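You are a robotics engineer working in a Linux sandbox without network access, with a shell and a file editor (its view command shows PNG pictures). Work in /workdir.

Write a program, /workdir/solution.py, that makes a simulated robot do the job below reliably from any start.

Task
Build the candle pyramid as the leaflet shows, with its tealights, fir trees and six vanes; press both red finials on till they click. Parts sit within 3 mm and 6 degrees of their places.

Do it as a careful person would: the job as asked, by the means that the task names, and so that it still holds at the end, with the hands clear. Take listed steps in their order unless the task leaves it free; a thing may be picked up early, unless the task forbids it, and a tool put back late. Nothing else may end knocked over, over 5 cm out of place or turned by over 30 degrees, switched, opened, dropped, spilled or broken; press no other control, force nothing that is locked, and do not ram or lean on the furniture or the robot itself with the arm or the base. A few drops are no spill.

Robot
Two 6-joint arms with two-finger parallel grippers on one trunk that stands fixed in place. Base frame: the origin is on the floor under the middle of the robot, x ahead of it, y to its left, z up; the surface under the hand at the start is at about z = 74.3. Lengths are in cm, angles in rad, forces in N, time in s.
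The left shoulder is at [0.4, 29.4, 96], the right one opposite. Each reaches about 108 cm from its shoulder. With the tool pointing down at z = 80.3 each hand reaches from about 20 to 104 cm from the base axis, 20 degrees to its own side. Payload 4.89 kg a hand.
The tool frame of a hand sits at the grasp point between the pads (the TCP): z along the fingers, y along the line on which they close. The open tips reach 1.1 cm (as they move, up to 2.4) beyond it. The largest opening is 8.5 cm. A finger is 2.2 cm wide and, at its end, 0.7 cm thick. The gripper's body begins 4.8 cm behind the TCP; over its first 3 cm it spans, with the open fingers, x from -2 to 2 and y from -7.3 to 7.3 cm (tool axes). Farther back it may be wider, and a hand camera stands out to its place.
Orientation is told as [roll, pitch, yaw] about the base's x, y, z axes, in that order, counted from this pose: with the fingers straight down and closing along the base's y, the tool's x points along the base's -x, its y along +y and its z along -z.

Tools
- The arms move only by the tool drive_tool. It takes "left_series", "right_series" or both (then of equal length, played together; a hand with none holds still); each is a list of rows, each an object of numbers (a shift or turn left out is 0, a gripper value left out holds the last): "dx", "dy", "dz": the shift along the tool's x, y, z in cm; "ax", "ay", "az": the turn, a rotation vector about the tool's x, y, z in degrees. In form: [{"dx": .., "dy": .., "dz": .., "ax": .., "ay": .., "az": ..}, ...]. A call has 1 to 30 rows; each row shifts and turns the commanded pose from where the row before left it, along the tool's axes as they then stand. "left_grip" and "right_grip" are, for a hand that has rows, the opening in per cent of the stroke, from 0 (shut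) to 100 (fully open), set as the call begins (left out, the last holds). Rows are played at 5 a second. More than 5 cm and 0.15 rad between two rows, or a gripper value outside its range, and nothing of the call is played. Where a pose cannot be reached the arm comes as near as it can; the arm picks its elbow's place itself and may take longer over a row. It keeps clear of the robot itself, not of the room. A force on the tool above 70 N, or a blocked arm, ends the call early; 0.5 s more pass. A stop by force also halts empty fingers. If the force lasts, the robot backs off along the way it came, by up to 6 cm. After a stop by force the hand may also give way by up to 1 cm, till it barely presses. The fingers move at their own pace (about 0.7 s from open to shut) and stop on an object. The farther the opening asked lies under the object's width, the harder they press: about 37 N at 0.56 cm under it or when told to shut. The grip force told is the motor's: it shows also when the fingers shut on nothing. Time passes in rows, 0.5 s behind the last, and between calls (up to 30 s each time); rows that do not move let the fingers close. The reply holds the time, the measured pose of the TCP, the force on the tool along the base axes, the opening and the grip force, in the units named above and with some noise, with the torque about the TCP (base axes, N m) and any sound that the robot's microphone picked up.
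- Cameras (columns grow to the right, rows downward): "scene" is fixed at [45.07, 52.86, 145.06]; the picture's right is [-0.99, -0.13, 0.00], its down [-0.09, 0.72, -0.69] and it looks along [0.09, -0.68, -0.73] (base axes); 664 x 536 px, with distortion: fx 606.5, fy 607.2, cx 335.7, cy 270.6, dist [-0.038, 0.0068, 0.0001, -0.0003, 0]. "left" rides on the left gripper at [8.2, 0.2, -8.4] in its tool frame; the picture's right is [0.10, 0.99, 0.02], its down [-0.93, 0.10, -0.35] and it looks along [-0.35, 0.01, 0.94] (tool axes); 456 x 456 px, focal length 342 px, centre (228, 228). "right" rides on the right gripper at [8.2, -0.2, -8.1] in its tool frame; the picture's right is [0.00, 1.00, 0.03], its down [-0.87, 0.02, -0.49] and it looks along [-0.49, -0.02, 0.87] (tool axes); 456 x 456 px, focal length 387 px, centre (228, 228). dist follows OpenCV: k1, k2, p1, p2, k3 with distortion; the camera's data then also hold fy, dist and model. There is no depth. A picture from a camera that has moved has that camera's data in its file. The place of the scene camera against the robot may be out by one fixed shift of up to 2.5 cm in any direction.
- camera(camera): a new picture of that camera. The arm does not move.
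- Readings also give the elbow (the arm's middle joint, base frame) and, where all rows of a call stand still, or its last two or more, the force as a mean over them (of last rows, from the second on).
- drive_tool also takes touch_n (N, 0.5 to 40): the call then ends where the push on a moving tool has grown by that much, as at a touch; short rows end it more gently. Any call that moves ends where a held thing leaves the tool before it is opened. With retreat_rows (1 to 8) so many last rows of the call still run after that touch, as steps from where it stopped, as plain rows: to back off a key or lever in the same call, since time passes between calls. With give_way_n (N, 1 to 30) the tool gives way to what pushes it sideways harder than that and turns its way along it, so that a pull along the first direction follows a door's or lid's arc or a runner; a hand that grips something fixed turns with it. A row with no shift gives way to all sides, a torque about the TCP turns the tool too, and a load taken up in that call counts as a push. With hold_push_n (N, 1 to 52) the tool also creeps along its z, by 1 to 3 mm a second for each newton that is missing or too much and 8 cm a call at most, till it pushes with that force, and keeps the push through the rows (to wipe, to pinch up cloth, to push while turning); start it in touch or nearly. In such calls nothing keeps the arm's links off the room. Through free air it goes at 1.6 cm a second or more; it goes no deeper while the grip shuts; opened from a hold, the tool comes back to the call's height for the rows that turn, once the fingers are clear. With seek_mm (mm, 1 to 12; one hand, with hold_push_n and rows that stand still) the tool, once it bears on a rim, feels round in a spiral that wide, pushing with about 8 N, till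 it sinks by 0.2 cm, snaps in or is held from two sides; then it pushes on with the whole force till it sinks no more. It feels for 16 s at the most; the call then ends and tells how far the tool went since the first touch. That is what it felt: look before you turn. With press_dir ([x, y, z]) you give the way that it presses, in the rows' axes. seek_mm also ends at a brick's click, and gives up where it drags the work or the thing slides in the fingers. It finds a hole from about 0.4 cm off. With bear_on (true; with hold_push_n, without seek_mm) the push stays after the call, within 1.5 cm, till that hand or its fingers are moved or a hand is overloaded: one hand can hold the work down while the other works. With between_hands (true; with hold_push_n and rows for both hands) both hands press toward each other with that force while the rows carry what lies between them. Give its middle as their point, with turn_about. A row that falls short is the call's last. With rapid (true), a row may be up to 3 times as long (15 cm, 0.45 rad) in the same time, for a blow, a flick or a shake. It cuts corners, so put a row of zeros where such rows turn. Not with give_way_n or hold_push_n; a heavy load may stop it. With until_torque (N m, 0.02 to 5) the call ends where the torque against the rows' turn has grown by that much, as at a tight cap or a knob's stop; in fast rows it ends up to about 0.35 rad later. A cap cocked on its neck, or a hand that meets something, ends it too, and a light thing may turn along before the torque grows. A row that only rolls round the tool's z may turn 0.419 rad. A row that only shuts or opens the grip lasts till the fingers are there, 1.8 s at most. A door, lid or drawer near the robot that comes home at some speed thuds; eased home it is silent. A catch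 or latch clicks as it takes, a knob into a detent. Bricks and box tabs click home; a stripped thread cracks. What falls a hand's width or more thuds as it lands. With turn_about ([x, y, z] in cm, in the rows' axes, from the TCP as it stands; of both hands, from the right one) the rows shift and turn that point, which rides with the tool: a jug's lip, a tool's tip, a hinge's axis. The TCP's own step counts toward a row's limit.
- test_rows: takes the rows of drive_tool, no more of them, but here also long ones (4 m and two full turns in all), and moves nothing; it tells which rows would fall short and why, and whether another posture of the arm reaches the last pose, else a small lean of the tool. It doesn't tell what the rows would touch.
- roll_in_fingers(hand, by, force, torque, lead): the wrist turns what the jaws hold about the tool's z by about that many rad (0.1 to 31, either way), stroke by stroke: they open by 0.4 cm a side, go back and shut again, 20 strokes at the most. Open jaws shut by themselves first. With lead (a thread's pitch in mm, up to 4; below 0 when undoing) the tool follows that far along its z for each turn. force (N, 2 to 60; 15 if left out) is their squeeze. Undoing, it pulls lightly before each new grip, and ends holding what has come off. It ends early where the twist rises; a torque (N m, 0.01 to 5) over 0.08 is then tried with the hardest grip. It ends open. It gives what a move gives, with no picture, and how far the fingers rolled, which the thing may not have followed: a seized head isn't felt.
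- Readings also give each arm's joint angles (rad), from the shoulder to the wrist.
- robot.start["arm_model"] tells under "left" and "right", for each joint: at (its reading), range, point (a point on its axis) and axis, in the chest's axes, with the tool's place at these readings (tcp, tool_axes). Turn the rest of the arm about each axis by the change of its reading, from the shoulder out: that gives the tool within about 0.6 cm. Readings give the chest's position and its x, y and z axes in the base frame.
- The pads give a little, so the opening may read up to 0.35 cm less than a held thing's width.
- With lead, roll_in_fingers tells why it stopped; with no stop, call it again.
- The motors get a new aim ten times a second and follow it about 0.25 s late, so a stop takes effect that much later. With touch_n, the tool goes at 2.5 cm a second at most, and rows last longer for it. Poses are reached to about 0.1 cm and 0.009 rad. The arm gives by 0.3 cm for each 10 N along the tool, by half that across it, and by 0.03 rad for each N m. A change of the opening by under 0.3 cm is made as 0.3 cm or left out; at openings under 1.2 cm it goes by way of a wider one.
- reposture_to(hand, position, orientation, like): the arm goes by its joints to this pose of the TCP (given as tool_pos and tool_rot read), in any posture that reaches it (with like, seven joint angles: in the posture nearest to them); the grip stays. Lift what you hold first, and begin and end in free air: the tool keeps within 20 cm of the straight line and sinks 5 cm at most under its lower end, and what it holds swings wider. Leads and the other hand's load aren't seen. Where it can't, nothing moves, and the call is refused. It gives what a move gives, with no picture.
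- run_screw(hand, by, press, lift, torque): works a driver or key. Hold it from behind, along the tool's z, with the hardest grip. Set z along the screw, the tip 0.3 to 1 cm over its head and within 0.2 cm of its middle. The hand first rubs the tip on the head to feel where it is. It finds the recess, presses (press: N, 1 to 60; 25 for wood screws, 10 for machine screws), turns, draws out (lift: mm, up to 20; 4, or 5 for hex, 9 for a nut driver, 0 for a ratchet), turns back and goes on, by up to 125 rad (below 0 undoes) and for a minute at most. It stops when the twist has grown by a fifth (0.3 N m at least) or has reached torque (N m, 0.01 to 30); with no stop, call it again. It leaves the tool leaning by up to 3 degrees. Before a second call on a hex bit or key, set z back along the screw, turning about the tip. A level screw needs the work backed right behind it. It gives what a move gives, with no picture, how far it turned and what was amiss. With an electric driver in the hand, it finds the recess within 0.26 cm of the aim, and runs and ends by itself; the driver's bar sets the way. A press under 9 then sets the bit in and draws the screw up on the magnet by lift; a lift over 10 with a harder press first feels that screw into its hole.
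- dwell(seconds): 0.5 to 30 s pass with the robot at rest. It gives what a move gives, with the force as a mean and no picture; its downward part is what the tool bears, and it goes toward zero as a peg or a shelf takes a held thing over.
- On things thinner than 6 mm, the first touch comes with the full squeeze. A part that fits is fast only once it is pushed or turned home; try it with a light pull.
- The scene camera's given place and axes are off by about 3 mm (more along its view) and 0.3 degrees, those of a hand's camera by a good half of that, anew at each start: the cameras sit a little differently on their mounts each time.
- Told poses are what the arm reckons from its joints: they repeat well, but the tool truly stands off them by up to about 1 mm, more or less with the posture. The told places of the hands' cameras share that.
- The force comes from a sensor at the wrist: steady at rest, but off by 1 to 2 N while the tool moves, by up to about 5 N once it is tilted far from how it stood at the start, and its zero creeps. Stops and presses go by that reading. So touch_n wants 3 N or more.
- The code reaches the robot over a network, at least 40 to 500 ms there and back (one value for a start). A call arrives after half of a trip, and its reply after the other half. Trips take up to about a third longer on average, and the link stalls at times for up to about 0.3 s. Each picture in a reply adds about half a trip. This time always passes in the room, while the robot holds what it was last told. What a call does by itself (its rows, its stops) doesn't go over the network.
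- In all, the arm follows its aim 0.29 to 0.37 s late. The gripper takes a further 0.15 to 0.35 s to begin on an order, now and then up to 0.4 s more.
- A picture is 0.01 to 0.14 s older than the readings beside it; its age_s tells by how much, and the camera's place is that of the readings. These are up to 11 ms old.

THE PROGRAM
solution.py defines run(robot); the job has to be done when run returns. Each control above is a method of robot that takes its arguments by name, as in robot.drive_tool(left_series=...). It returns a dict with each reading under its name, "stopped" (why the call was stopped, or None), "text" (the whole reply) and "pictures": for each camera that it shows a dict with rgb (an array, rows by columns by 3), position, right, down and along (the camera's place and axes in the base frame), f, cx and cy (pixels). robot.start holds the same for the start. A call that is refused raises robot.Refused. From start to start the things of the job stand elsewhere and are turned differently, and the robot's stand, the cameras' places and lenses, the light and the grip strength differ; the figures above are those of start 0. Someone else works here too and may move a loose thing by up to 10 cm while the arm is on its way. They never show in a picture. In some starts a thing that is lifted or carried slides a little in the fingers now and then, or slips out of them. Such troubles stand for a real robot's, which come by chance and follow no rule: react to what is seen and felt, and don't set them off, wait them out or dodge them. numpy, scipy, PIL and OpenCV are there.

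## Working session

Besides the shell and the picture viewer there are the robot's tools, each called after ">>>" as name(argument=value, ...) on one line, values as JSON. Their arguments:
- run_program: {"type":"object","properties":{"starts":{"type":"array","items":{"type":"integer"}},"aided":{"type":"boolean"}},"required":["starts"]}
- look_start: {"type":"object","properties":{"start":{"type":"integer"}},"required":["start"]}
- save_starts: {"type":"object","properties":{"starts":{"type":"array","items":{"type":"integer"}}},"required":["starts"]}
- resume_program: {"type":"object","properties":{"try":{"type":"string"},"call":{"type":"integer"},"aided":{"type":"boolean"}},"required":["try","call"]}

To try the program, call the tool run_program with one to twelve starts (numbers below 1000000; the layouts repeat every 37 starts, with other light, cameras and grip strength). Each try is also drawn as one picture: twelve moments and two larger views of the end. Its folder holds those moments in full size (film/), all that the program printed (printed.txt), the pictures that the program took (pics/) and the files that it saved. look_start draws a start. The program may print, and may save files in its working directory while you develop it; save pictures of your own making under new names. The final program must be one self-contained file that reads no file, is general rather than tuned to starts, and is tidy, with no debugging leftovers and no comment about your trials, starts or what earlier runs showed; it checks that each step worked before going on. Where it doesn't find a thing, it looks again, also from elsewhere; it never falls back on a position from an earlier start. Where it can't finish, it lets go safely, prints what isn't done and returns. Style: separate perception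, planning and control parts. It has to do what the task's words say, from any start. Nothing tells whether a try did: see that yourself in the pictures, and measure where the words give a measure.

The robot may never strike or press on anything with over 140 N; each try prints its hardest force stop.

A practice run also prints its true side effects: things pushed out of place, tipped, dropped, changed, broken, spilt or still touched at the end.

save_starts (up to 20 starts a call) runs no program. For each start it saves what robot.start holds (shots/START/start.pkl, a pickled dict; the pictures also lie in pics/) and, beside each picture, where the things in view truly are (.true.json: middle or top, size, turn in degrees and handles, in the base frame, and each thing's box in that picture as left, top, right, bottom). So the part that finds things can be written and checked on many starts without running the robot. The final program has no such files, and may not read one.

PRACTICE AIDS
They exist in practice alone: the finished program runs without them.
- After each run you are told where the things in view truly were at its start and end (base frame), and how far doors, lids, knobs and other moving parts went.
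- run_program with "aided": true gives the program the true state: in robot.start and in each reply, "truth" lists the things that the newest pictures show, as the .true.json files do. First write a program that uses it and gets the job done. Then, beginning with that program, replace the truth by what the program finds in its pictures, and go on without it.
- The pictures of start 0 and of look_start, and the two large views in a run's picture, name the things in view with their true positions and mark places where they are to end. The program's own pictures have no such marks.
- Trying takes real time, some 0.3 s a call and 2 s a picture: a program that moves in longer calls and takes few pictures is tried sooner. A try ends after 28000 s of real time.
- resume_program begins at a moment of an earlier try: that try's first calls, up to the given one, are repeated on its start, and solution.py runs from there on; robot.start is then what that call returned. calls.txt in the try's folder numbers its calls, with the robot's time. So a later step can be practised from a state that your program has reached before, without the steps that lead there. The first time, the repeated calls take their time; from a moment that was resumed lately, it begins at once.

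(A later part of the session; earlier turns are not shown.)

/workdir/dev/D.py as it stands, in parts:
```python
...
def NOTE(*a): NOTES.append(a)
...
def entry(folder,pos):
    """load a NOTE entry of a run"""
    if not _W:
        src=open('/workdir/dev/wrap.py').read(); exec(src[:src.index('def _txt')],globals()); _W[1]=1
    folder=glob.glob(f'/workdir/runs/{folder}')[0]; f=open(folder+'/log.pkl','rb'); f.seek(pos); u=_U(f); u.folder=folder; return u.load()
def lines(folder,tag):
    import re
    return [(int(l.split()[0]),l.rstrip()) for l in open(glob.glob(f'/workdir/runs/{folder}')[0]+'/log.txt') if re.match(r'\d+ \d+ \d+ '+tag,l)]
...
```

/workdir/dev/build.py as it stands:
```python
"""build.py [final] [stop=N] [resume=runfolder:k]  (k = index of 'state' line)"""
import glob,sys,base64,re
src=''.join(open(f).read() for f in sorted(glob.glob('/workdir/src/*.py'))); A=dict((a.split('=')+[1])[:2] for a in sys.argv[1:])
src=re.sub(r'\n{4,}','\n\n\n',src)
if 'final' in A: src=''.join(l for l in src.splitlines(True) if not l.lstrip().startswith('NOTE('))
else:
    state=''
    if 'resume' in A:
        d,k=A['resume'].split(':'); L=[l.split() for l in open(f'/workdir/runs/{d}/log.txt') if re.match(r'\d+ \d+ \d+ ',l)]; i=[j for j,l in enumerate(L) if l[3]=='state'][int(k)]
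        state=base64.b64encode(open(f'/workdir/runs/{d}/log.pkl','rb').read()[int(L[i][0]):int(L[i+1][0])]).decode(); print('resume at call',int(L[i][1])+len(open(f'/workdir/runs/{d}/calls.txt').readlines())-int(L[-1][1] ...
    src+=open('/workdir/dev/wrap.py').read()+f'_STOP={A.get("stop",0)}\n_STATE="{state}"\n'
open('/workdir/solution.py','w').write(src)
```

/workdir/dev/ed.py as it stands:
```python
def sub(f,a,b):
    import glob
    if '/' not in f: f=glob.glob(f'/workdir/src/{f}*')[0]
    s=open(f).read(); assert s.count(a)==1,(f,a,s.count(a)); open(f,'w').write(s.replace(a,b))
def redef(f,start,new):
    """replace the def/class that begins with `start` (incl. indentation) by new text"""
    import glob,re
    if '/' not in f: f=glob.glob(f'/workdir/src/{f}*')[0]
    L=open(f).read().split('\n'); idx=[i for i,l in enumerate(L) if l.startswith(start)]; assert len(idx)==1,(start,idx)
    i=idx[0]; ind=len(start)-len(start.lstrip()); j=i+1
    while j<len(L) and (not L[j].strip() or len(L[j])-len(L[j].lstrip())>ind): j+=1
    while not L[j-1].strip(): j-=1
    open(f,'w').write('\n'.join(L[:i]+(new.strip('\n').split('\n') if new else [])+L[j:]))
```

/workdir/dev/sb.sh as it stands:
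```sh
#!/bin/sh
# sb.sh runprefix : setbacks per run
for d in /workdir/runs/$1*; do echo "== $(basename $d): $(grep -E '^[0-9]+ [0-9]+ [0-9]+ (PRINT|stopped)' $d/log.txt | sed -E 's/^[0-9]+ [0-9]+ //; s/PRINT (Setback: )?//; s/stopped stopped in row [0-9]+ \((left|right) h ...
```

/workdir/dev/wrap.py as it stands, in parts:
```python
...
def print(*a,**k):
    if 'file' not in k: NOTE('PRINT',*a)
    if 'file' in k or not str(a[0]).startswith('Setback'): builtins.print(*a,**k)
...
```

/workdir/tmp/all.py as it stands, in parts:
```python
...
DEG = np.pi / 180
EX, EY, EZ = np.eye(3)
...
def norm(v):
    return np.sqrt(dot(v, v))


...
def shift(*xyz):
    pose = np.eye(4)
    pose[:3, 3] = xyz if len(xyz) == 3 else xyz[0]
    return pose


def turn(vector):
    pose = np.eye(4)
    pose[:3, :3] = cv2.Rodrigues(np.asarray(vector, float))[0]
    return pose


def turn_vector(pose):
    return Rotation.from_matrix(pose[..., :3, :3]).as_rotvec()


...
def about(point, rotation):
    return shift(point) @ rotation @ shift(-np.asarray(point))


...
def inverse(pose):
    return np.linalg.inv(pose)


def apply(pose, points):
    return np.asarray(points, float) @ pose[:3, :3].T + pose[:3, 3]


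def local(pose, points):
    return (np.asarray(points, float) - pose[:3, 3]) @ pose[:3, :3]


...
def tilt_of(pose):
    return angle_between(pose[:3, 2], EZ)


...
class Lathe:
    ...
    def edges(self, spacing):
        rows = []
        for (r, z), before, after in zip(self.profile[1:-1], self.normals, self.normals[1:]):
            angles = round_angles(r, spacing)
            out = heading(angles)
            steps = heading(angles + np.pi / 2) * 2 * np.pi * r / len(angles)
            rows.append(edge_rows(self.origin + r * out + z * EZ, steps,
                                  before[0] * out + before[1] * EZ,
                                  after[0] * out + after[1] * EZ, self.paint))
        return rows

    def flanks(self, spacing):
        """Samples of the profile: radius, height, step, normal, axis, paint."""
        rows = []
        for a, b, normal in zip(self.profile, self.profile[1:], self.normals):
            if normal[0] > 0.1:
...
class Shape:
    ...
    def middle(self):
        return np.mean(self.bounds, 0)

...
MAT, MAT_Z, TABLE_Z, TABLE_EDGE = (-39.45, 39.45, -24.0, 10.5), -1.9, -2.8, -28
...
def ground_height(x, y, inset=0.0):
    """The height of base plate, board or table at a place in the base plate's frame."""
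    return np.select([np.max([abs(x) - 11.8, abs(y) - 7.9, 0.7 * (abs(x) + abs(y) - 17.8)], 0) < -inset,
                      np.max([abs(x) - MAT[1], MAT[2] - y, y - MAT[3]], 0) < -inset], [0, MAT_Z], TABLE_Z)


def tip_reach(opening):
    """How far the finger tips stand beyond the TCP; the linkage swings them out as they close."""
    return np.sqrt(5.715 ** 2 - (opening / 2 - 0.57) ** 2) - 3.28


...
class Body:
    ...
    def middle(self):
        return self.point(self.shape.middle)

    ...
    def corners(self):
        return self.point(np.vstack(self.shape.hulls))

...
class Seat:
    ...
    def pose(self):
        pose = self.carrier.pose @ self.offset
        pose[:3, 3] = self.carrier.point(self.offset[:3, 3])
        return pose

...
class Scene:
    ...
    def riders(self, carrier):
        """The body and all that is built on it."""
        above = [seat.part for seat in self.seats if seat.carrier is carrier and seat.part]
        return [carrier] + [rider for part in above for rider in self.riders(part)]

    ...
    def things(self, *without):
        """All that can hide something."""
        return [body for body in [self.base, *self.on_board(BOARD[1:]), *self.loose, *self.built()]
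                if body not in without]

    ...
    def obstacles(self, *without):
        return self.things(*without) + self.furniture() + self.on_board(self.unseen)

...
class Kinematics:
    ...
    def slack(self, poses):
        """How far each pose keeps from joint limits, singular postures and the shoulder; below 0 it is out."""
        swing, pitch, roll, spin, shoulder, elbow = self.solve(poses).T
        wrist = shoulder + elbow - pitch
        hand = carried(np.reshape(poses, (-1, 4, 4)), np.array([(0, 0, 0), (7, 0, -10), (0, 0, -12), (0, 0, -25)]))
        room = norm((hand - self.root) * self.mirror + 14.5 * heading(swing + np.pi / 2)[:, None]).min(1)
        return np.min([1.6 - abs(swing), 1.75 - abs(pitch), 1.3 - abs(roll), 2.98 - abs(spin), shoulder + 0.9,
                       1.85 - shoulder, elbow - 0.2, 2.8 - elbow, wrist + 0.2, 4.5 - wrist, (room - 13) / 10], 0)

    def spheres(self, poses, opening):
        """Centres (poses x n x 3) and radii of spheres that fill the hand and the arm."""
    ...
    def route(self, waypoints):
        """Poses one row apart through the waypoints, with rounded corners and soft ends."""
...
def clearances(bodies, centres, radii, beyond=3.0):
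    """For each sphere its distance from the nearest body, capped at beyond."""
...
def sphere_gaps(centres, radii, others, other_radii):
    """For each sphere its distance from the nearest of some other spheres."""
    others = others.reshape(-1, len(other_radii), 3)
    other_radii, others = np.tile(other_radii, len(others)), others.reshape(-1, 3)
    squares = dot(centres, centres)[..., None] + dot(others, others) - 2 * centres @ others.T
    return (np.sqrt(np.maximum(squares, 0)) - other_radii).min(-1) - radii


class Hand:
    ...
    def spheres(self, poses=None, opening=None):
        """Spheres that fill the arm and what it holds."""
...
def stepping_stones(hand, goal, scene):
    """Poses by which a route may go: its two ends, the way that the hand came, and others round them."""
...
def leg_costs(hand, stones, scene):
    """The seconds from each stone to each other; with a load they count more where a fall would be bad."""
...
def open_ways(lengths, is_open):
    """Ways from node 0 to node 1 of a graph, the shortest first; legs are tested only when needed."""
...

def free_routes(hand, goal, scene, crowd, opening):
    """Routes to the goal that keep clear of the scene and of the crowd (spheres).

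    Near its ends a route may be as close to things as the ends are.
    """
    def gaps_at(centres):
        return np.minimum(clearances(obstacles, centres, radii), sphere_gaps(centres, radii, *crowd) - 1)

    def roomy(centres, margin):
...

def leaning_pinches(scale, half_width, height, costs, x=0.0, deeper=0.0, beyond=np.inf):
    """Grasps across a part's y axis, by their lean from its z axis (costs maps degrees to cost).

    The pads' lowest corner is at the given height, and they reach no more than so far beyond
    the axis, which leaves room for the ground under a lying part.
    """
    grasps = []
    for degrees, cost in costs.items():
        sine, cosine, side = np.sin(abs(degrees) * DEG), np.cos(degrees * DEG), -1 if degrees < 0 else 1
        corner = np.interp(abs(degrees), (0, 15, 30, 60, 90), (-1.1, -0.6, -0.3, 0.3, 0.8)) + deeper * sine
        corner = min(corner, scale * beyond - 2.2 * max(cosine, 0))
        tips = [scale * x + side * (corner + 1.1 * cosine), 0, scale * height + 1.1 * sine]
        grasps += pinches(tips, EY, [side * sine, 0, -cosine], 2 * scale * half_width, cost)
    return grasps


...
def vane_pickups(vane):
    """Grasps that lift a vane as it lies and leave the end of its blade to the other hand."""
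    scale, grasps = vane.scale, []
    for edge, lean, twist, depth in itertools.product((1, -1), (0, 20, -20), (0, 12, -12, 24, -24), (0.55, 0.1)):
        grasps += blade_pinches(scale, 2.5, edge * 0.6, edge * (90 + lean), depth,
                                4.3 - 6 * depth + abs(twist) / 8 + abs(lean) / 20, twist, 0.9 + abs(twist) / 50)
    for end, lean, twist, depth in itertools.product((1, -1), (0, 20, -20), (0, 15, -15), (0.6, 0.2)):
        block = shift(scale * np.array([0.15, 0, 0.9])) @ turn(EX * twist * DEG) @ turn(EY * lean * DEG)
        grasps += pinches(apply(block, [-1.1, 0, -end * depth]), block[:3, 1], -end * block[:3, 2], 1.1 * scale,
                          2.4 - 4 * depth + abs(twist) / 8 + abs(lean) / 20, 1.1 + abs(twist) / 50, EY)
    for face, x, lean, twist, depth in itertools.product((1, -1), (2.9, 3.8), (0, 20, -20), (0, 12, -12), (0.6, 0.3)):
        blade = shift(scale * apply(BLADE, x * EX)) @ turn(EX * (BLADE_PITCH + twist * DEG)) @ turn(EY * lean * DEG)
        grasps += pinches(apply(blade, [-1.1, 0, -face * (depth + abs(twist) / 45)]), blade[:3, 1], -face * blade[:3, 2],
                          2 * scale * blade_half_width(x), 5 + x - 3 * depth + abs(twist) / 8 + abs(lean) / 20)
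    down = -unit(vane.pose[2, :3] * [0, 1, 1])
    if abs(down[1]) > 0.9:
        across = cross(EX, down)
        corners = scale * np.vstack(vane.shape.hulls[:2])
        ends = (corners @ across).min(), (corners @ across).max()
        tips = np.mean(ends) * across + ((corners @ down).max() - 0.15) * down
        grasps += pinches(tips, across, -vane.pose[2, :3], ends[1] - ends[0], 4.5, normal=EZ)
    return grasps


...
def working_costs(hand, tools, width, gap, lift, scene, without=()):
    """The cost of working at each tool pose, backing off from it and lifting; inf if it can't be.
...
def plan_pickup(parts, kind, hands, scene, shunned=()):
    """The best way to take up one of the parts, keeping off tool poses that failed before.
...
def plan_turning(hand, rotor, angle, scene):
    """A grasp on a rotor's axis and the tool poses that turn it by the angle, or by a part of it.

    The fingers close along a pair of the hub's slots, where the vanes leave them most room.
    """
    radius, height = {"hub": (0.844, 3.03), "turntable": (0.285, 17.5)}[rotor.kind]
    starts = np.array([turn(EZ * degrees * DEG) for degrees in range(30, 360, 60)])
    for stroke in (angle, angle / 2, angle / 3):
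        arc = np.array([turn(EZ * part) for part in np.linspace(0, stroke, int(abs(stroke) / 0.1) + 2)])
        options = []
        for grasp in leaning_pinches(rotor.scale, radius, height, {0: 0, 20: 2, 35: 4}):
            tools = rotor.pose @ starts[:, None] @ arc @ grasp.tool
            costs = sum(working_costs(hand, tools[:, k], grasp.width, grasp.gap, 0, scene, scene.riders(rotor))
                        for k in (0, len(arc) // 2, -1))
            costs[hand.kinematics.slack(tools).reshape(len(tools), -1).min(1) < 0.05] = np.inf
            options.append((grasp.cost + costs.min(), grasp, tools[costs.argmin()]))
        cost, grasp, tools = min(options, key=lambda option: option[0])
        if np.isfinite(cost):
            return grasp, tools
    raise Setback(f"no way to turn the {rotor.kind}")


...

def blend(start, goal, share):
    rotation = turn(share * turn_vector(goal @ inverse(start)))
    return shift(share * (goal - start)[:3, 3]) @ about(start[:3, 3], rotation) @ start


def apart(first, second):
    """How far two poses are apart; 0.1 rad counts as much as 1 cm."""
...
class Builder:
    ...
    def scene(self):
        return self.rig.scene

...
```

```bash
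cd /workdir/dev && cat > mc.py <<'E'
from D import *
F='024_start27'
b=entry(F,lines(F,'state')[-1][0])[1]; sc=b.scene; H=b.rig.hands
p=sc.loose[0]; P0=p.pose.copy(); m0=p.middle.copy(); rng=np.random.default_rng(1); bad=[]; t0=time.time(); N=70; C=[]
for i in range(N):
    xy=[rng.uniform(25,50),rng.uniform(-25,-8)] if i else local(sc.base.pose,m0)[:2]
    on=ground_height(*np.array(xy)/sc.base.scale,-4)
    m=apply(sc.base.pose,[*xy,local(sc.base.pose,m0)[2]+on-MAT_Z])
    p.pose=shift(m-m0)@about(m0,turn(EZ*rng.uniform(0,6.3)*(i>0)))@P0
    try: C.append(plan_pickup([p],'vane',H,sc).cost)
    except Setback: bad.append(m[:2].round())
print(len(bad),N,(time.time()-t0)/N,np.percentile(C,[50,90,100]),np.array(bad).tolist())
E
OMP_NUM_THREADS=1 python mc.py
cat > e.py <<'E'
from ed import *
sub('60','for edge, lean, twist, depth in itertools.product((1, -1), (0, 20, -20),','for edge, lean, twist, depth in itertools.product((1, -1), leans,')
sub('60','for end, lean, twist, depth in itertools.product((1, -1), (0, 20, -20),','for end, lean, twist, depth in itertools.product((1, -1), leans,')
sub('60','(2.9, 3.8), (0, 20, -20),','(2.9, 3.8), leans,')
sub('60','scale, grasps = vane.scale, []','scale, grasps, leans = vane.scale, [], (0, 20, -20, 38, -38)')
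sub('50','2.8 - elbow','2.84 - elbow')
E
python e.py; OMP_NUM_THREADS=1 python mc.py
```

```text
19 70 0.28224925994873046 [ 8.11 11.15 15.88] [[26.0, -41.0], [24.0, -51.0], [29.0, -31.0], [35.0, -34.0], [33.0, -31.0], [30.0, -41.0], [35.0, -41.0], [36.0, -33.0], [26.0, -48.0], [29.0, -32.0], [30.0, -34.0], [25.0, -41.0], [27.0, -33.0], [29.0, -31.0], [28.0, -39.0], [27.0, -32.0], [35.0, -31.0], [38.0, -38.0], [30.0, -37.0]]
10 70 0.45085488728114537 [ 8.15 13.19 15.28] [[29.0, -31.0], [35.0, -34.0], [33.0, -31.0], [36.0, -33.0], [26.0, -48.0], [29.0, -32.0], [30.0, -34.0], [27.0, -33.0], [29.0, -31.0], [27.0, -32.0]]
```

```bash
cd /workdir/dev && cat > e.py <<'E'
from ed import *
redef('70','def blend(','')
sub('70','''    return rows




def apart''','''    return rows


def apart''')
sub('10','def apply(pose, points):','''def blend(start, goal, share):
    rotation = turn(share * turn_vector(goal @ inverse(start)))
    return shift(share * (goal - start)[:3, 3]) @ about(start[:3, 3], rotation) @ start


def apply(pose, points):''')
redef('55','def free_routes(','''
def paced(start, poses, gaps):
    """The poses with more rows between them where they pass close to things, so that the arm cuts no corners."""
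    counts = np.interp(ndimage.minimum_filter1d(gaps, 3), (1.5, 5), (3, 1))
    clock, poses = np.r_[0, np.cumsum(counts)], [start, *poses, poses[-1]]
    places = np.interp(np.linspace(0, clock[-1], int(np.ceil(clock[-1])) + 1)[1:], clock, np.arange(len(clock)))
    return np.array([blend(poses[int(place)], poses[int(place) + 1], place % 1) for place in places])


def free_routes(hand, goal, scene, crowd, opening):
    """Routes to the goal that keep clear of the scene and of the crowd (spheres), the roomiest first.

    The pyramid gets a wider berth. Near its ends a route may be as close to things as the ends are.
    """
    def gaps_at(centres):
        return np.min([clearances(others, centres, radii), clearances(built, centres, radii, 6.0) / berth,
                       sphere_gaps(centres, radii, *crowd) - 1], 0)

    def roomy(centres, margin):
        allowed = [gaps - 0.15 + 0.15 * np.maximum(norm(centres - end) - 2, 0) for end, gaps in zip(ends, end_gaps)]
        return (gaps_at(centres) >= np.minimum(np.minimum(*allowed), margin)).all(1)

    def is_free(start, poses, margin):
        if kinematics.slack(poses).min() < least_slack:
            return False
        rows = hand.spheres([start, *poses], opening)[0]
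        return all(roomy(centres, margin).all()
                   for centres in (rows[1::3], rows, (rows[:-1] + 2 * rows[1:]) / 3, (2 * rows[:-1] + rows[1:]) / 3))

    kinematics, built = hand.kinematics, scene.built()
    others = scene.obstacles(*built)
    least_slack = min(kinematics.slack(hand.pose)[0] - 0.02, 0)
    ends, radii = hand.spheres([hand.pose, goal], opening)
    if (sphere_gaps(ends[1], radii, *crowd) < np.where(radii > 3, 2.5, 1.5)).any():
        return
    for margin, berth in ((1.8, 2.0), (1.2, 1.4), (0.6, 1.0)):
        stones, end_gaps = stepping_stones(hand, goal, scene), gaps_at(ends)
        usable = (kinematics.slack(stones) > 0.03) & roomy(hand.spheres(stones, opening)[0], margin + 0.6)
        stones = stones[usable | (np.arange(len(stones)) < 2)]
        is_open = lru_cache(maxsize=None)(lambda i, j: is_free(stones[i], kinematics.route(stones[[i, j]]), margin))
        for way in open_ways(leg_costs(hand, stones, scene), is_open):
            poses = kinematics.route(stones[way])
            if not is_free(hand.pose, poses, 0.7 * margin):
                poses = np.vstack([kinematics.route(stones[list(leg)]) for leg in zip(way, way[1:])])
            NOTE("route", hand.side, margin, len(poses))
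            yield paced(hand.pose, poses, clearances(scene.things(), hand.spheres(poses, opening)[0], radii, 5.0).min(1))
''')
E
python e.py; cat dry2.py par.sh; grep -A3 "turning hub" ../runs/02[0-4]*/log.txt | grep -v "^--" | grep "gripped\|turning" | awk '{sub(/.*runs\//,"");sub(/\/log.txt.[0-9]*/,""); print}' | grep gripped | tail -60 | cut -c1-100
```

```text
"""dry run of the job with perception stubbed: dry2.py starts..."""
import D,sys,time,pickle,traceback
from D import *
from fake import Fake
class F(Fake):
    def drive_tool(s,**k):
        r=Fake.drive_tool(s,**k)
        for d in SIDES:
            if d+'_grip' in k and s.width is not None and s.w[d]<s.width: s.w[d]=r[d+'_gripper_width']=s.width
            r[d+'_grip_force']=20
        return r
D.time=type("T",(),{"sleep":staticmethod(lambda s:None)})
D.is_gone=lambda *a:False
D.best_fit=lambda g,*a,**k:(g[0],.5)
D.fit_together=lambda b,*a:[(x,.5) for x in b]
D.spin_of=lambda *a:0.
_c=Builder.close_on
def co(s,hand,tool,grasp,**a):
    s.rig.robot.width=grasp.width
    try: _c(s,hand,tool,grasp,**a)
    finally: s.rig.robot.width=None
Builder.close_on=co
_p=Rig.press
def pr(s,*a,**k): s.snaps+=1
Rig.press=pr
EXP=[]
_d=Rig.drive
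def dr(s,hand,poses,*a,**k):
    if hand.load and len(poses)>3 and 'touch_n' not in k:
        p=local(s.scene.base.pose,carried(np.array(poses),hand.load.middle[None])[:,0]); EXP.append((hand.load.kind,np.minimum(np.exp(-(p[:,1]+28)/(3+.25*np.maximum(p[:,2],0))),1),p[:,2]))
    return _d(s,hand,poses,*a,**k)
Rig.drive=dr
def go(n):
    EXP.clear()
    r=F(D,pickle.load(open(f'/workdir/shots/{n%37}/start.pkl','rb'))); r.width=None; B=Builder(r); P,s=pickle.load(open(f'/workdir/tmp/cal{n}.pkl','rb'))[:2]
    def survey():
        B.rig.scene=Scene(Body(BASE,P,s)); B.scene.loose=[Body(SHAPES[k],p,s) for k,p in pickle.load(open(f'/workdir/tmp/found{n}.pkl','rb'))]
        for h in B.rig.hands: h.pose=h.aim=r.P[h.side]=h.rest
    def collect(views,area): B.scene.loose+=B._lost; B._lost=[]
    _s=B.search
    def search(): B._lost=[p.at(shift(0,0,.5)@p.pose) for p in B.scene.lost]; _s()
    B.survey=survey; B.collect=collect; B.search=search; t=time.time(); NOTES.clear(); msgs=[]; D.print=lambda m:msgs.append(f'[{len(B.scene.built())}]'+m[9:])
    try: B.build()
    except Setback as e: msgs.append('STOP '+str(e))
    print(n,'built',len(B.scene.built()),'sim',round(r.t),'cpu',round(time.time()-t),'turns',sum(a[0]=='turning' for a in NOTES),{m:msgs.count(m) for m in msgs},flush=True)
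    print('   risk',{k:(round(float(np.concatenate([e[1] for e in EXP if e[0]==k]).mean()),2),round(float(np.concatenate([e[2] for e in EXP if e[0]==k]).mean()))) for k in COUNTS},'rows',sum(len(e[1]) for e in EXP))
    return B
if __name__=='__main__':
    for n in map(int,sys.argv[1:]): go(n)
#!/bin/sh
# par.sh script args... : runs two at a time
s=$1; shift; cd /workdir/dev; echo "$@" | tr ' ' '\n' | OMP_NUM_THREADS=1 xargs -P2 -n1 python $s 2>&1
022_start25 840 1342 gripped False 1.75 1.00 0.10 [-0.20 -1.00 0.50]
022_start25 849 1353 gripped False 1.75 1.00 0.00 [0.00 -0.30 0.40]
022_start25 858 1364 gripped False 1.75 1.00 0.10 [-0.10 -0.80 0.70]
022_start25 867 1376 gripped False 1.75 0.96 0.00 [0.20 -0.90 0.40]
022_start25 876 1387 gripped False 1.75 0.96 0.00 [0.20 -0.50 0.20]
022_start6 781 1453 gripped False 1.67 0.92 0.20 [0.70 -1.10 0.30]
022_start6 790 1467 gripped False 1.67 0.85 0.10 [0.40 -0.70 -0.10]
022_start6 799 1480 gripped False 1.67 0.88 0.10 [0.30 -0.50 0.10]
022_start6 808 1494 gripped False 1.67 0.92 0.20 [0.20 -0.50 0.20]
022_start6 817 1508 gripped False 1.67 0.88 0.00 [0.00 -0.30 -0.30]
022_start6 826 1521 gripped False 1.67 0.95 0.20 [0.20 0.30 -0.10]
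022_start6 835 1535 gripped False 1.67 0.92 0.00 [0.20 -0.30 0.00]
022_start6 844 1549 gripped False 1.67 0.82 0.10 [0.50 -0.10 0.10]
022_start6 853 1563 gripped False 1.67 0.85 0.10 [0.20 -0.70 -0.30]
022_start7 741 1289 gripped False 1.74 0.96 0.10 [0.50 -0.10 0.80]
022_start7 750 1301 gripped False 1.74 0.96 0.10 [0.20 -0.40 0.90]
022_start7 759 1313 gripped False 1.74 0.96 0.10 [0.60 -0.30 0.70]
022_start7 768 1325 gripped False 1.74 0.91 0.30 [0.40 -0.40 1.20]
022_start7 777 1338 gripped False 1.74 0.88 0.40 [0.70 -0.40 0.70]
022_start7 786 1350 gripped False 1.74 0.96 0.10 [0.50 -0.60 0.90]
022_start7 795 1362 gripped False 1.74 0.99 0.50 [0.50 -0.50 0.90]
022_start7 804 1374 gripped False 1.74 0.99 0.30 [0.60 -0.70 1.00]
022_start7 813 1386 gripped False 1.74 0.96 0.00 [0.50 -0.70 0.80]
023_start11 730 1185 gripped False 1.65 1.68 64.70 [-1.00 0.20 0.50]
023_start11 795 1300 gripped False 1.65 1.68 64.60 [-1.00 0.70 0.60]
023_start11 875 1435 gripped False 1.65 1.68 67.20 [-0.50 0.00 0.60]
023_start11 937 1541 gripped False 1.65 1.68 93.90 [-0.70 0.10 0.80]
023_start16 711 1351 gripped False 1.63 1.68 55.40 [-0.30 -0.40 -0.20]
023_start16 775 1470 gripped False 1.63 1.68 55.00 [0.00 -0.20 -0.40]
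023_start16 840 1599 gripped False 1.63 1.68 66.80 [0.40 -0.40 -0.30]
023_start16 904 1730 gripped False 1.63 1.68 55.40 [0.10 0.10 -0.60]
023_start16 1043 2003 gripped False 1.63 1.68 55.90 [0.50 0.00 -0.30]
023_start6 820 1509 gripped False 1.67 1.73 46.50 [0.20 -0.70 0.20]
023_start7 703 1220 gripped False 1.74 1.79 66.10 [0.50 -0.20 0.90]
023_start7 767 1338 gripped False 1.74 1.79 57.40 [0.00 -0.50 1.20]
023_start7 832 1454 gripped False 1.74 1.79 64.70 [0.20 -0.50 1.20]
023_start7 896 1572 gripped False 1.74 1.79 58.10 [0.10 -0.80 1.20]
024_start21 880 1508 gripped False 1.63 1.68 34.70 [0.20 0.00 -0.50]
024_start21 948 1640 gripped False 1.63 1.68 36.50 [-0.20 0.60 -0.30]
024_start22 747 1367 gripped False 1.65 1.68 57.60 [0.70 0.30 1.20]
024_start22 809 1492 gripped False 1.65 1.68 57.60 [0.70 -0.30 0.60]
024_start22 873 1618 gripped False 1.65 1.68 56.40 [0.50 0.20 0.70]
024_start23 734 1215 gripped False 1.62 1.68 19.90 [0.60 -0.80 -0.20]
024_start23 797 1325 gripped False 1.62 1.68 20.00 [0.60 -0.80 -0.10]
024_start23 859 1431 gripped False 1.62 1.68 18.60 [0.40 -0.60 -0.80]
024_start27 754 1277 gripped False 1.70 1.77 25.70 [0.10 -0.20 0.60]
024_start27 820 1388 gripped False 1.70 1.73 26.90 [1.00 -0.60 3.10]
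024_start29 741 1234 gripped False 1.63 1.69 54.30 [0.50 -0.70 -0.60]
024_start29 806 1348 gripped False 1.63 0.86 0.00 [0.30 -0.60 7.60]
024_start29 815 1360 gripped False 1.63 0.83 2.10 [-0.10 -1.40 6.10]
024_start29 824 1372 gripped False 1.63 0.83 1.10 [0.50 -0.90 5.10]
024_start29 833 1385 gripped False 1.63 0.79 0.30 [0.10 -1.10 5.30]
024_start29 842 1397 gripped False 1.63 0.86 2.30 [0.50 -1.20 6.10]
024_start29 851 1410 gripped False 1.63 0.86 2.50 [0.30 -0.90 6.10]
024_start29 860 1422 gripped False 1.63 1.69 68.40 [0.30 -0.80 -0.20]
024_start29 922 1526 gripped False 1.63 0.83 2.20 [0.50 -0.40 5.80]
024_start29 931 1539 gripped False 1.63 1.69 54.20 [0.60 -0.80 -0.50]
024_start32 762 1276 gripped False 1.74 1.80 19.80 [0.30 0.20 0.60]
024_start32 825 1382 gripped False 1.74 1.80 20.70 [0.40 0.90 0.90]
024_start32 887 1488 gripped False 1.74 1.80 20.50 [-0.60 0.90 0.40]
```

```bash
cd /workdir/dev && awk '$2>=785 && $2<=866' ../runs/024_start29/log.txt | cut -c1-170 | grep -v "PRINT"; awk '$1>=800 && $1<=810' ../runs/024_start29/raw.txt | cut -c1-200; cat > t.py <<'E'
from D import *
F='024_start29'
for pos,l in lines(F,'state')[-6:]:
    b=entry(F,pos)[1]; sc=b.scene; h=sc.built('hub')[0]; print(l,local(sc.base.pose,h.pose[:3,3])/sc.base.scale,tilt_of(h.pose)/DEG,len(sc.built('vane')))
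    for H in b.rig.hands:
        g,t=plan_turning(H,h,1.,sc); print('  ',H.side,g.cost,local(h.pose,apply(t[0],EZ*tip_reach(g.width))))
E
OMP_NUM_THREADS=1 python t.py
```

```text
1709234 792 1323 refit vane 0.53 [0.00 -0.01 0.01] [0.04 -0.09 -0.15]
1718393 795 1331 gripped False 0.23 0.29 75.00 [-0.70 1.10 0.70]
1718627 798 1334 refit vane 0.53 [-0.22 -0.15 -0.07] [1.88 0.50 -0.95]
1725257 800 1338 turning hub -60.00 12
1725395 805 1346 stopped stopped in row 1 (right hand): the held thing left the tool; the comma 0.86 0.70
1725511 806 1348 gripped False 1.63 0.86 0.00 [0.30 -0.60 7.60]
1725795 810 1353 turning hub -60.00 12
1725933 815 1360 gripped False 1.63 0.83 2.10 [-0.10 -1.40 6.10]
1726217 819 1365 turning hub -60.00 12
1726355 824 1372 gripped False 1.63 0.83 1.10 [0.50 -0.90 5.10]
1726639 828 1377 turning hub -60.00 12
1726777 833 1385 gripped False 1.63 0.79 0.30 [0.10 -1.10 5.30]
1727061 837 1390 turning hub -60.00 12
1727199 842 1397 gripped False 1.63 0.86 2.30 [0.50 -1.20 6.10]
1727483 846 1402 turning hub -60.00 12
1727621 851 1410 gripped False 1.63 0.86 2.50 [0.30 -0.90 6.10]
1727905 855 1415 turning hub -60.00 12
1728043 860 1422 gripped False 1.63 1.69 68.40 [0.30 -0.80 -0.20]
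1728277 864 1428 refit hub 0.47 [-0.03 -0.12 -0.00] [-2.42 -0.19 0.44]
800 1337.9 {'left_series': 10} [] {}
802 1340.9 {'right_series': 9, 'right_grip': 30.951884534220493} [] {}
803 1343.2 {'right_series': 8, 'touch_n': 4} [] {}
804 1344.8 {'right_series': 4, 'touch_n': 4} [] {}
805 1346.5 {'right_series': 1, 'right_grip': 9.775413945985193} ['stopped in row 1 (right hand): the held thing left the tool; the commanded pose is now the measured one'] {'stopped in row 1 (right ha
806 1347.5 {'right_series': 1, 'right_grip': 9.775413945985193} [] {}
807 1349.3 {'right_series': 1, 'right_grip': 30.951884534220493} [] {}
808 1350.9 {'right_series': 4} [] {}
810 1352.6 {'left_series': 3} [] {}
1188288 538 891 state [-0.06  0.01 17.02] 0.09743802147294411 0
   left 2 [ 0.46 -0.27  3.3 ]
   right 2 [ 0.46 -0.27  3.3 ]
1295337 591 978 state [-0.01  0.01 16.99] 2.501899022880804 1
   left 2 [ 0.46 -0.27  3.3 ]
   right 2 [ 0.46 -0.27  3.3 ]
1404945 644 1063 state [-0.03  0.07 16.95] 2.59510258877147 2
   left 2 [ 0.46 -0.27  3.3 ]
   right 2 [ 0.46 -0.27  3.3 ]
1517111 699 1152 state [ 0.   -0.03 16.98] 2.792118898419048 3
   left 2 [ 0.46 -0.27  3.3 ]
   right 2 [ 0.46 -0.27  3.3 ]
1632379 761 1269 state [ 0.07 -0.01 16.95] 2.4797304258322495 4
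   left 2 [0.46 0.27 3.3 ]
   right 2 [0.   0.53 3.3 ]
1752210 880 1456 state [-0.02 -0.02 16.96] 2.3361359429074544 5
   left 2 [0.   0.53 3.3 ]
   right 2 [-0.46  0.27  3.3 ]
```

```bash
cd /workdir/dev && sed -i "s/^    print('   risk'.*/    print('   tiers',[sum(a[0]=='route' and a[2]==m for a in NOTES) for m in (1.8,1.2,.6)],'rows',sum(len(e[1]) for e in EXP))/" dry2.py && timeout 560 ./par.sh dry2.py 3 12
```

```text
12 built 20 sim 1249 cpu 160 turns 1 {}
   tiers [179, 0, 0] rows 976
3 built 20 sim 1342 cpu 163 turns 5 {}
   tiers [180, 1, 0] rows 1118
```

```bash
cd /workdir/dev && cat > t.py <<'E'
from D import *
F='024_start29'
b=entry(F,1632379)[1]; sc=b.scene; h=sc.built('hub')[0]; H=b.rig.hands[1]
starts = np.array([turn(EZ * degrees * DEG) for degrees in range(30, 360, 60)])
for g in leaning_pinches(h.scale,.844,3.03,{0:0,10:1,20:2}):
    t=h.pose@starts@g.tool; c,r=H.kinematics.spheres(t,g.width)
    print(g.cost,working_costs(H,t,g.width,g.gap,0,sc,sc.riders(h)),H.kinematics.slack(t),[ (getattr(o,'kind',0),round(clearances([o],c,r,1.).min(),2)) for o in sc.built() if clearances([o],c,r,1.).min()<1])
E
OMP_NUM_THREADS=1 python t.py | cut -c1-330
```

```text
0 [inf inf inf inf inf inf] [-0.2 -0.2 -0.2 -0.2 -0.2 -0.2] [('hub', np.float64(0.01)), ('vane', np.float64(0.49)), ('vane', np.float64(0.43)), ('vane', np.float64(0.43)), ('vane', np.float64(0.44))]
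0 [inf inf inf inf inf inf] [-0.2 -0.2 -0.2 -0.2 -0.2 -0.2] [('hub', np.float64(0.01)), ('vane', np.float64(0.49)), ('vane', np.float64(0.43)), ('vane', np.float64(0.43)), ('vane', np.float64(0.44))]
1 [ inf 0.39 2.23  inf  inf  inf] [-0.03  0.41  0.34 -0.2  -0.2  -0.2 ] [('hub', np.float64(-0.02)), ('vane', np.float64(0.46)), ('vane', np.float64(0.43)), ('vane', np.float64(0.45)), ('vane', np.float64(0.44))]
1 [ inf  inf 3.54  inf  inf  inf] [-0.03  0.05  0.34 -0.2  -0.2  -0.2 ] [('hub', np.float64(-0.02)), ('vane', np.float64(0.46)), ('vane', np.float64(0.43)), ('vane', np.float64(0.45)), ('vane', np.float64(0.44))]
2 [ inf 0.02 0.3   inf  inf  inf] [ 0.13  0.7   0.6  -0.2  -0.2  -0.2 ] [('hub', np.float64(0.02)), ('vane', np.float64(0.59)), ('vane', np.float64(0.54)), ('vane', np.float64(0.55)), ('vane', np.float64(0.55))]
2 [ inf  inf 1.57  inf  inf  inf] [ 0.13  0.04  0.6  -0.2  -0.2  -0.2 ] [('hub', np.float64(0.02)), ('vane', np.float64(0.59)), ('vane', np.float64(0.54)), ('vane', np.float64(0.55)), ('vane', np.float64(0.55))]
```

```bash
cd /workdir/dev && cat > e.py <<'E'
from ed import *
sub('60','radius, height = {"hub": (0.844, 3.03), "turntable": (0.285, 17.5)}[rotor.kind]','radius, height, gap = {"hub": (0.844, 2.8, 0.55), "turntable": (0.285, 17.5, 1.0)}[rotor.kind]')
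sub('60','''        for grasp in leaning_pinches(rotor.scale, radius, height, {0: 0, 20: 2, 35: 4}):
''','''        for grasp in leaning_pinches(rotor.scale, radius, height, {0: 0, 10: 1, 20: 2.5, 35: 5}, gap=gap):
''')
sub('60','costs, x=0.0, deeper=0.0, beyond=np.inf):','costs, x=0.0, deeper=0.0, beyond=np.inf, gap=1.0):')
sub('60','2 * scale * half_width, cost)\n','2 * scale * half_width, cost, gap)\n')
E
python e.py; cd ..; python dev/build.py
```

```text
(no output)
```

>>> run_program(starts=[26,27,28,3,4,12,33,34])

```text
start 26: the simulator could not run this start; take another

start 27: the simulator could not run this start; take another

start 28: the simulator could not run this start; take another

start 3: the simulator could not run this start; take another

start 4: the simulator could not run this start; take another

start 12: the simulator could not run this start; take another

start 33: the program ran to its end; ended at 1797 s after 946 calls; force stops 0; side effects: none; picture: runs/026_start33/film.png
truly, at the start (base frame, cm): red tealight middle [63.5, 3.8, 75.0], turned 121.0 degrees; red tealight middle [62.7, 10.8, 75.0], turned -138.0 degrees; red tealight middle [54.2, -9.8, 74.1], turned -2.0 degrees; red tealight middle [51.2, 3.0, 74.1], turned 91.0 degrees; turntable with spindle middle [77.6, 18.8, 84.1], turned -78.0 degrees; green fir tree middle [62.0, 21.1, 77.2], turned 174.0 degrees; green fir tree middle [66.2, 17.2, 77.2], turned 149.0 degrees; green fir tree middle [59.2, 24.7, 77.2], turned 60.0 degrees; turned post middle [75.8, 27.0, 81.8], turned -78.0 degrees; turned post middle [72.3, 32.7, 81.7], turned 38.0 degrees; brown crossbar middle [59.2, -5.8, 75.5], turned 102.0 degrees; slotted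 vane hub middle [87.1, -36.7, 76.1], turned -49.0 degrees; wooden vane middle [61.4, -29.0, 74.5], turned -178.0 degrees; wooden vane middle [67.1, -36.2, 75.9], turned -78.0 degrees; wooden vane middle [71.7, -23.2, 75.9], turned -78.0 degrees; wooden vane middle [74.2, -34.6, 75.9], turned -78.0 degrees
truly, at the end (base frame, cm): red tealight middle [81.7, 5.0, 76.9], turned 101.0 degrees; red tealight middle [74.8, -8.4, 76.9], turned -154.0 degrees; red tealight middle [84.2, -6.3, 76.9], turned -8.0 degrees; red tealight middle [72.4, 3.0, 76.9], turned 101.0 degrees; turntable with spindle middle [78.3, -1.7, 84.9], turned -35.0 degrees; green fir tree middle [80.9, -1.9, 79.8], turned -70.0 degrees; green fir tree middle [77.2, 0.6, 79.8], turned 41.0 degrees; green fir tree middle [76.8, -3.8, 79.8], turned 134.0 degrees; turned post middle [80.3, -10.8, 82.3], turned -114.0 degrees; turned post middle [76.2, 7.5, 82.3], turned 11.0 degrees; brown crossbar middle [78.3, -1.6, 88.2], turned 102.0 degrees; slotted vane hub middle [78.3, -1.7, 94.4], turned 146.0 degrees; wooden vane middle [78.6, 4.1, 94.0], turned 86.0 degrees; wooden vane middle [77.9, -7.5, 94.0], turned -94.0 degrees; wooden vane middle [73.1, -4.3, 94.0], turned -154.0 degrees; wooden vane middle [83.1, -5.0, 94.0], turned -34.0 degrees
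The pyramid is built.

start 34: the program ran to its end; ended at 1802 s after 986 calls; force stops 0; side effects: none; picture: runs/026_start34/film.png
truly, at the start (base frame, cm): red tealight middle [59.9, 18.6, 76.3], turned -19.0 degrees; red tealight middle [65.9, -2.9, 76.3], turned -40.0 degrees; red tealight middle [55.5, -11.2, 75.8], turned -129.0 degrees; red tealight middle [50.3, 7.4, 75.4], turned -30.0 degrees; turntable with spindle middle [77.8, 18.8, 85.5], turned -75.0 degrees; green fir tree middle [66.5, 8.4, 78.5], turned -52.0 degrees; green fir tree middle [71.1, 15.9, 78.5], turned -99.0 degrees; green fir tree middle [65.1, 37.5, 77.7], turned 0.0 degrees; turned post middle [75.6, 27.0, 83.2], turned 80.0 degrees; turned post middle [74.2, 32.5, 83.2], turned -113.0 degrees; brown crossbar middle [61.4, -7.8, 76.8], turned 99.0 degrees; slotted vane hub middle [88.9, -19.5, 77.4], turned -75.0 degrees; wooden vane middle [67.0, -28.5, 76.5], turned -125.0 degrees; wooden vane middle [83.9, -44.1, 75.4], turned -29.0 degrees; wooden vane middle [73.7, -24.0, 77.2], turned -75.0 degrees; wooden vane middle [71.0, -40.7, 76.5], turned 151.0 degrees
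truly, at the end (base frame, cm): red tealight middle [76.2, -8.8, 78.2], turned -35.0 degrees; red tealight middle [73.0, 2.5, 78.2], turned 14.0 degrees; red tealight middle [85.4, -6.3, 78.2], turned -133.0 degrees; red tealight middle [82.5, 5.1, 78.2], turned -28.0 degrees; turntable with spindle middle [79.3, -1.9, 86.3], turned -67.0 degrees; green fir tree middle [81.4, -3.5, 81.2], turned 42.0 degrees; green fir tree middle [79.7, 0.8, 81.2], turned -158.0 degrees; green fir tree middle [76.9, -2.9, 81.2], turned -9.0 degrees; turned post middle [81.7, -11.1, 83.7], turned 45.0 degrees; turned post middle [76.9, 7.3, 83.7], turned -136.0 degrees; brown crossbar middle [79.3, -1.9, 89.7], turned 105.0 degrees; slotted vane hub middle [79.3, -1.9, 95.9], turned 175.0 degrees; wooden vane middle [85.2, -2.5, 95.5], turned -5.0 degrees; wooden vane middle [76.8, 3.4, 95.6], turned 115.0 degrees; wooden vane middle [75.9, -6.7, 95.5], turned -125.0 degrees; wooden vane middle [82.7, 2.9, 95.6], turned 55.0 degrees
The pyramid is built.
```

```bash
cd /workdir; ls -d runs/026*; dev/sb.sh 026; grep -c "route" runs/026_*/log.txt; grep -h -A4 "turning hub" runs/026*/log.txt | grep gripped | cut -c1-100; grep -h gentle runs/026*/log.txt | cut -d' ' -f5- | tr '\n' ';'
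```

```text
runs/026_start12
runs/026_start26
runs/026_start27
runs/026_start28
runs/026_start3
runs/026_start33
runs/026_start34
runs/026_start4
== 026_start12: 
== 026_start26: 
== 026_start27: 1821 The pyramid is built.|
== 026_start28: 651 : the held thing left the tool 1.04 0.00|651 a post slipped out of the fingers.|742 a post is not where it was.|1053 the finial is not over its place.|1823 no place to hand the vane over.|1823 no place to hand the vane over.|1823 no place to hand the vane over.|
== 026_start3: 159 the grip missed.|242 a tealight is not where it was.|
== 026_start33: 942 the finial is not over its place.|1797 The pyramid is built.|
== 026_start34: 967 the finial needs another grip.|1802 The pyramid is built.|
== 026_start4: 523 a finial is no longer where it was.|1832 no place to hand the vane over.|1832 no place to hand the vane over.|1832 no place to hand the vane over.|
runs/026_start12/log.txt:179
runs/026_start26/log.txt:174
runs/026_start27/log.txt:195
runs/026_start28/log.txt:196
runs/026_start3/log.txt:187
runs/026_start33/log.txt:202
runs/026_start34/log.txt:205
runs/026_start4/log.txt:192
1545724 697 1453 gripped False 1.66 1.72 55.80 [-0.10 -0.60 1.70]
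1778544 822 1757 gripped False 1.66 1.72 58.10 [0.60 -0.70 1.20]
1560239 730 1680 gripped False 1.67 1.73 21.10 [0.20 0.10 0.60]
1680422 796 1836 gripped False 1.67 1.73 21.80 [0.10 0.20 0.30]
1542379 704 1363 gripped False 1.70 1.77 23.80 [0.60 -0.60 0.60]
1660441 766 1477 gripped False 1.70 1.77 26.10 [0.90 -0.50 0.10]
1782244 834 1611 gripped False 1.70 1.77 26.90 [0.80 -0.90 0.40]
1902832 899 1740 gripped False 1.70 1.77 23.10 [0.90 -0.40 0.70]
1596650 771 1484 gripped False 1.64 1.69 45.80 [-1.50 0.10 1.20]
1716779 835 1617 gripped False 1.64 1.69 45.90 [-0.80 0.20 2.10]
1837703 899 1752 gripped False 1.64 1.69 46.10 [-1.10 0.10 2.20]
1579617 779 1518 gripped False 1.64 1.67 59.20 [-2.30 0.30 0.40]
1698841 845 1690 gripped False 1.64 1.67 57.40 [-2.40 0.60 -0.10]
1819200 914 1838 gripped False 1.64 1.67 58.60 [-1.50 0.30 -0.60]
1655500 775 1454 gripped False 1.64 1.68 49.80 [0.00 -0.90 0.10]
1776917 839 1581 gripped False 1.64 1.68 51.70 [0.00 -1.10 1.50]
1900684 905 1722 gripped False 1.64 1.68 52.00 [-0.20 -0.70 -0.30]
1699271 815 1492 gripped False 1.66 1.73 34.10 [-0.40 -0.60 0.00]
1815917 881 1609 gripped False 1.66 1.73 33.80 [0.30 0.20 -0.10]
1932685 945 1726 gripped False 1.66 1.67 32.50 [0.10 0.00 0.40]
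1572566 764 1472 gripped False 1.65 1.67 54.40 [0.20 0.30 2.30]
1694244 834 1626 gripped False 1.65 1.67 60.60 [-0.30 0.80 2.00]
1814848 901 1766 gripped False 1.65 1.67 54.60 [0.10 0.70 1.60]
0.13 1.90 2.70;0.13 3.20 2.60;0.13 1.10 1.30;0.13 0.60 1.50;0.15 5.20 4.40;0.13 1.30 1.60;0.13 0.40 0.30;0.15 1.50 1.80;0.13 0.70 0.90;0.15 1.90 2.00;0.13 0.00 0.20;0.15 1.30 2.00;0.13 0.10 0.00;0.15 2.60 3.00;0.13 1.20 1.50;0.13 1.10 1.00;0.15 3.30 3.30;0.13 0.70 0.50;0.15 2.50 2.90;0.13 1.20 1.00;0.15 3.90 4.10;0.13 1.90 2.10;0.13 1.10 0.70;0.15 4.10 4.20;0.13 2.20 2.20;0.13 0.10 0.00;0.15 0.10 0.10;0.17 0.00 0.10;0.19 0.10 0.00;0.21 0.00 0.00;0.23 0.00 0.00;0.25 0.10 0.00;0.27 0.00 0.00;0.29 0.10 0.10;0.13 4.20 4.50;0.13 3.70 3.10;0.13 2.50 3.20;0.13 0.00 0.00;0.15 3.90 3.90;0.13 2.70 2.40;0.13 4.40 4.40;0.13 1.60 2.10;0.13 3.60 3.20;0.13 1.30 1.30;0.13 0.80 0.50;0.15 0.20 0.30;0.17 2.70 2.60;0.13 0.00 0.00;0.15 1.70 2.10;0.13 1.60 1.00;0.15 2.80 3.30;0.13 0.80 0.90;0.15 4.80 4.10;0.13 0.90 1.00;0.15 4.30 4.80;0.13 0.10 0.20;0.15 0.10 0.10;0.17 4.10 4.50;0.13 1.10 1.30;
```

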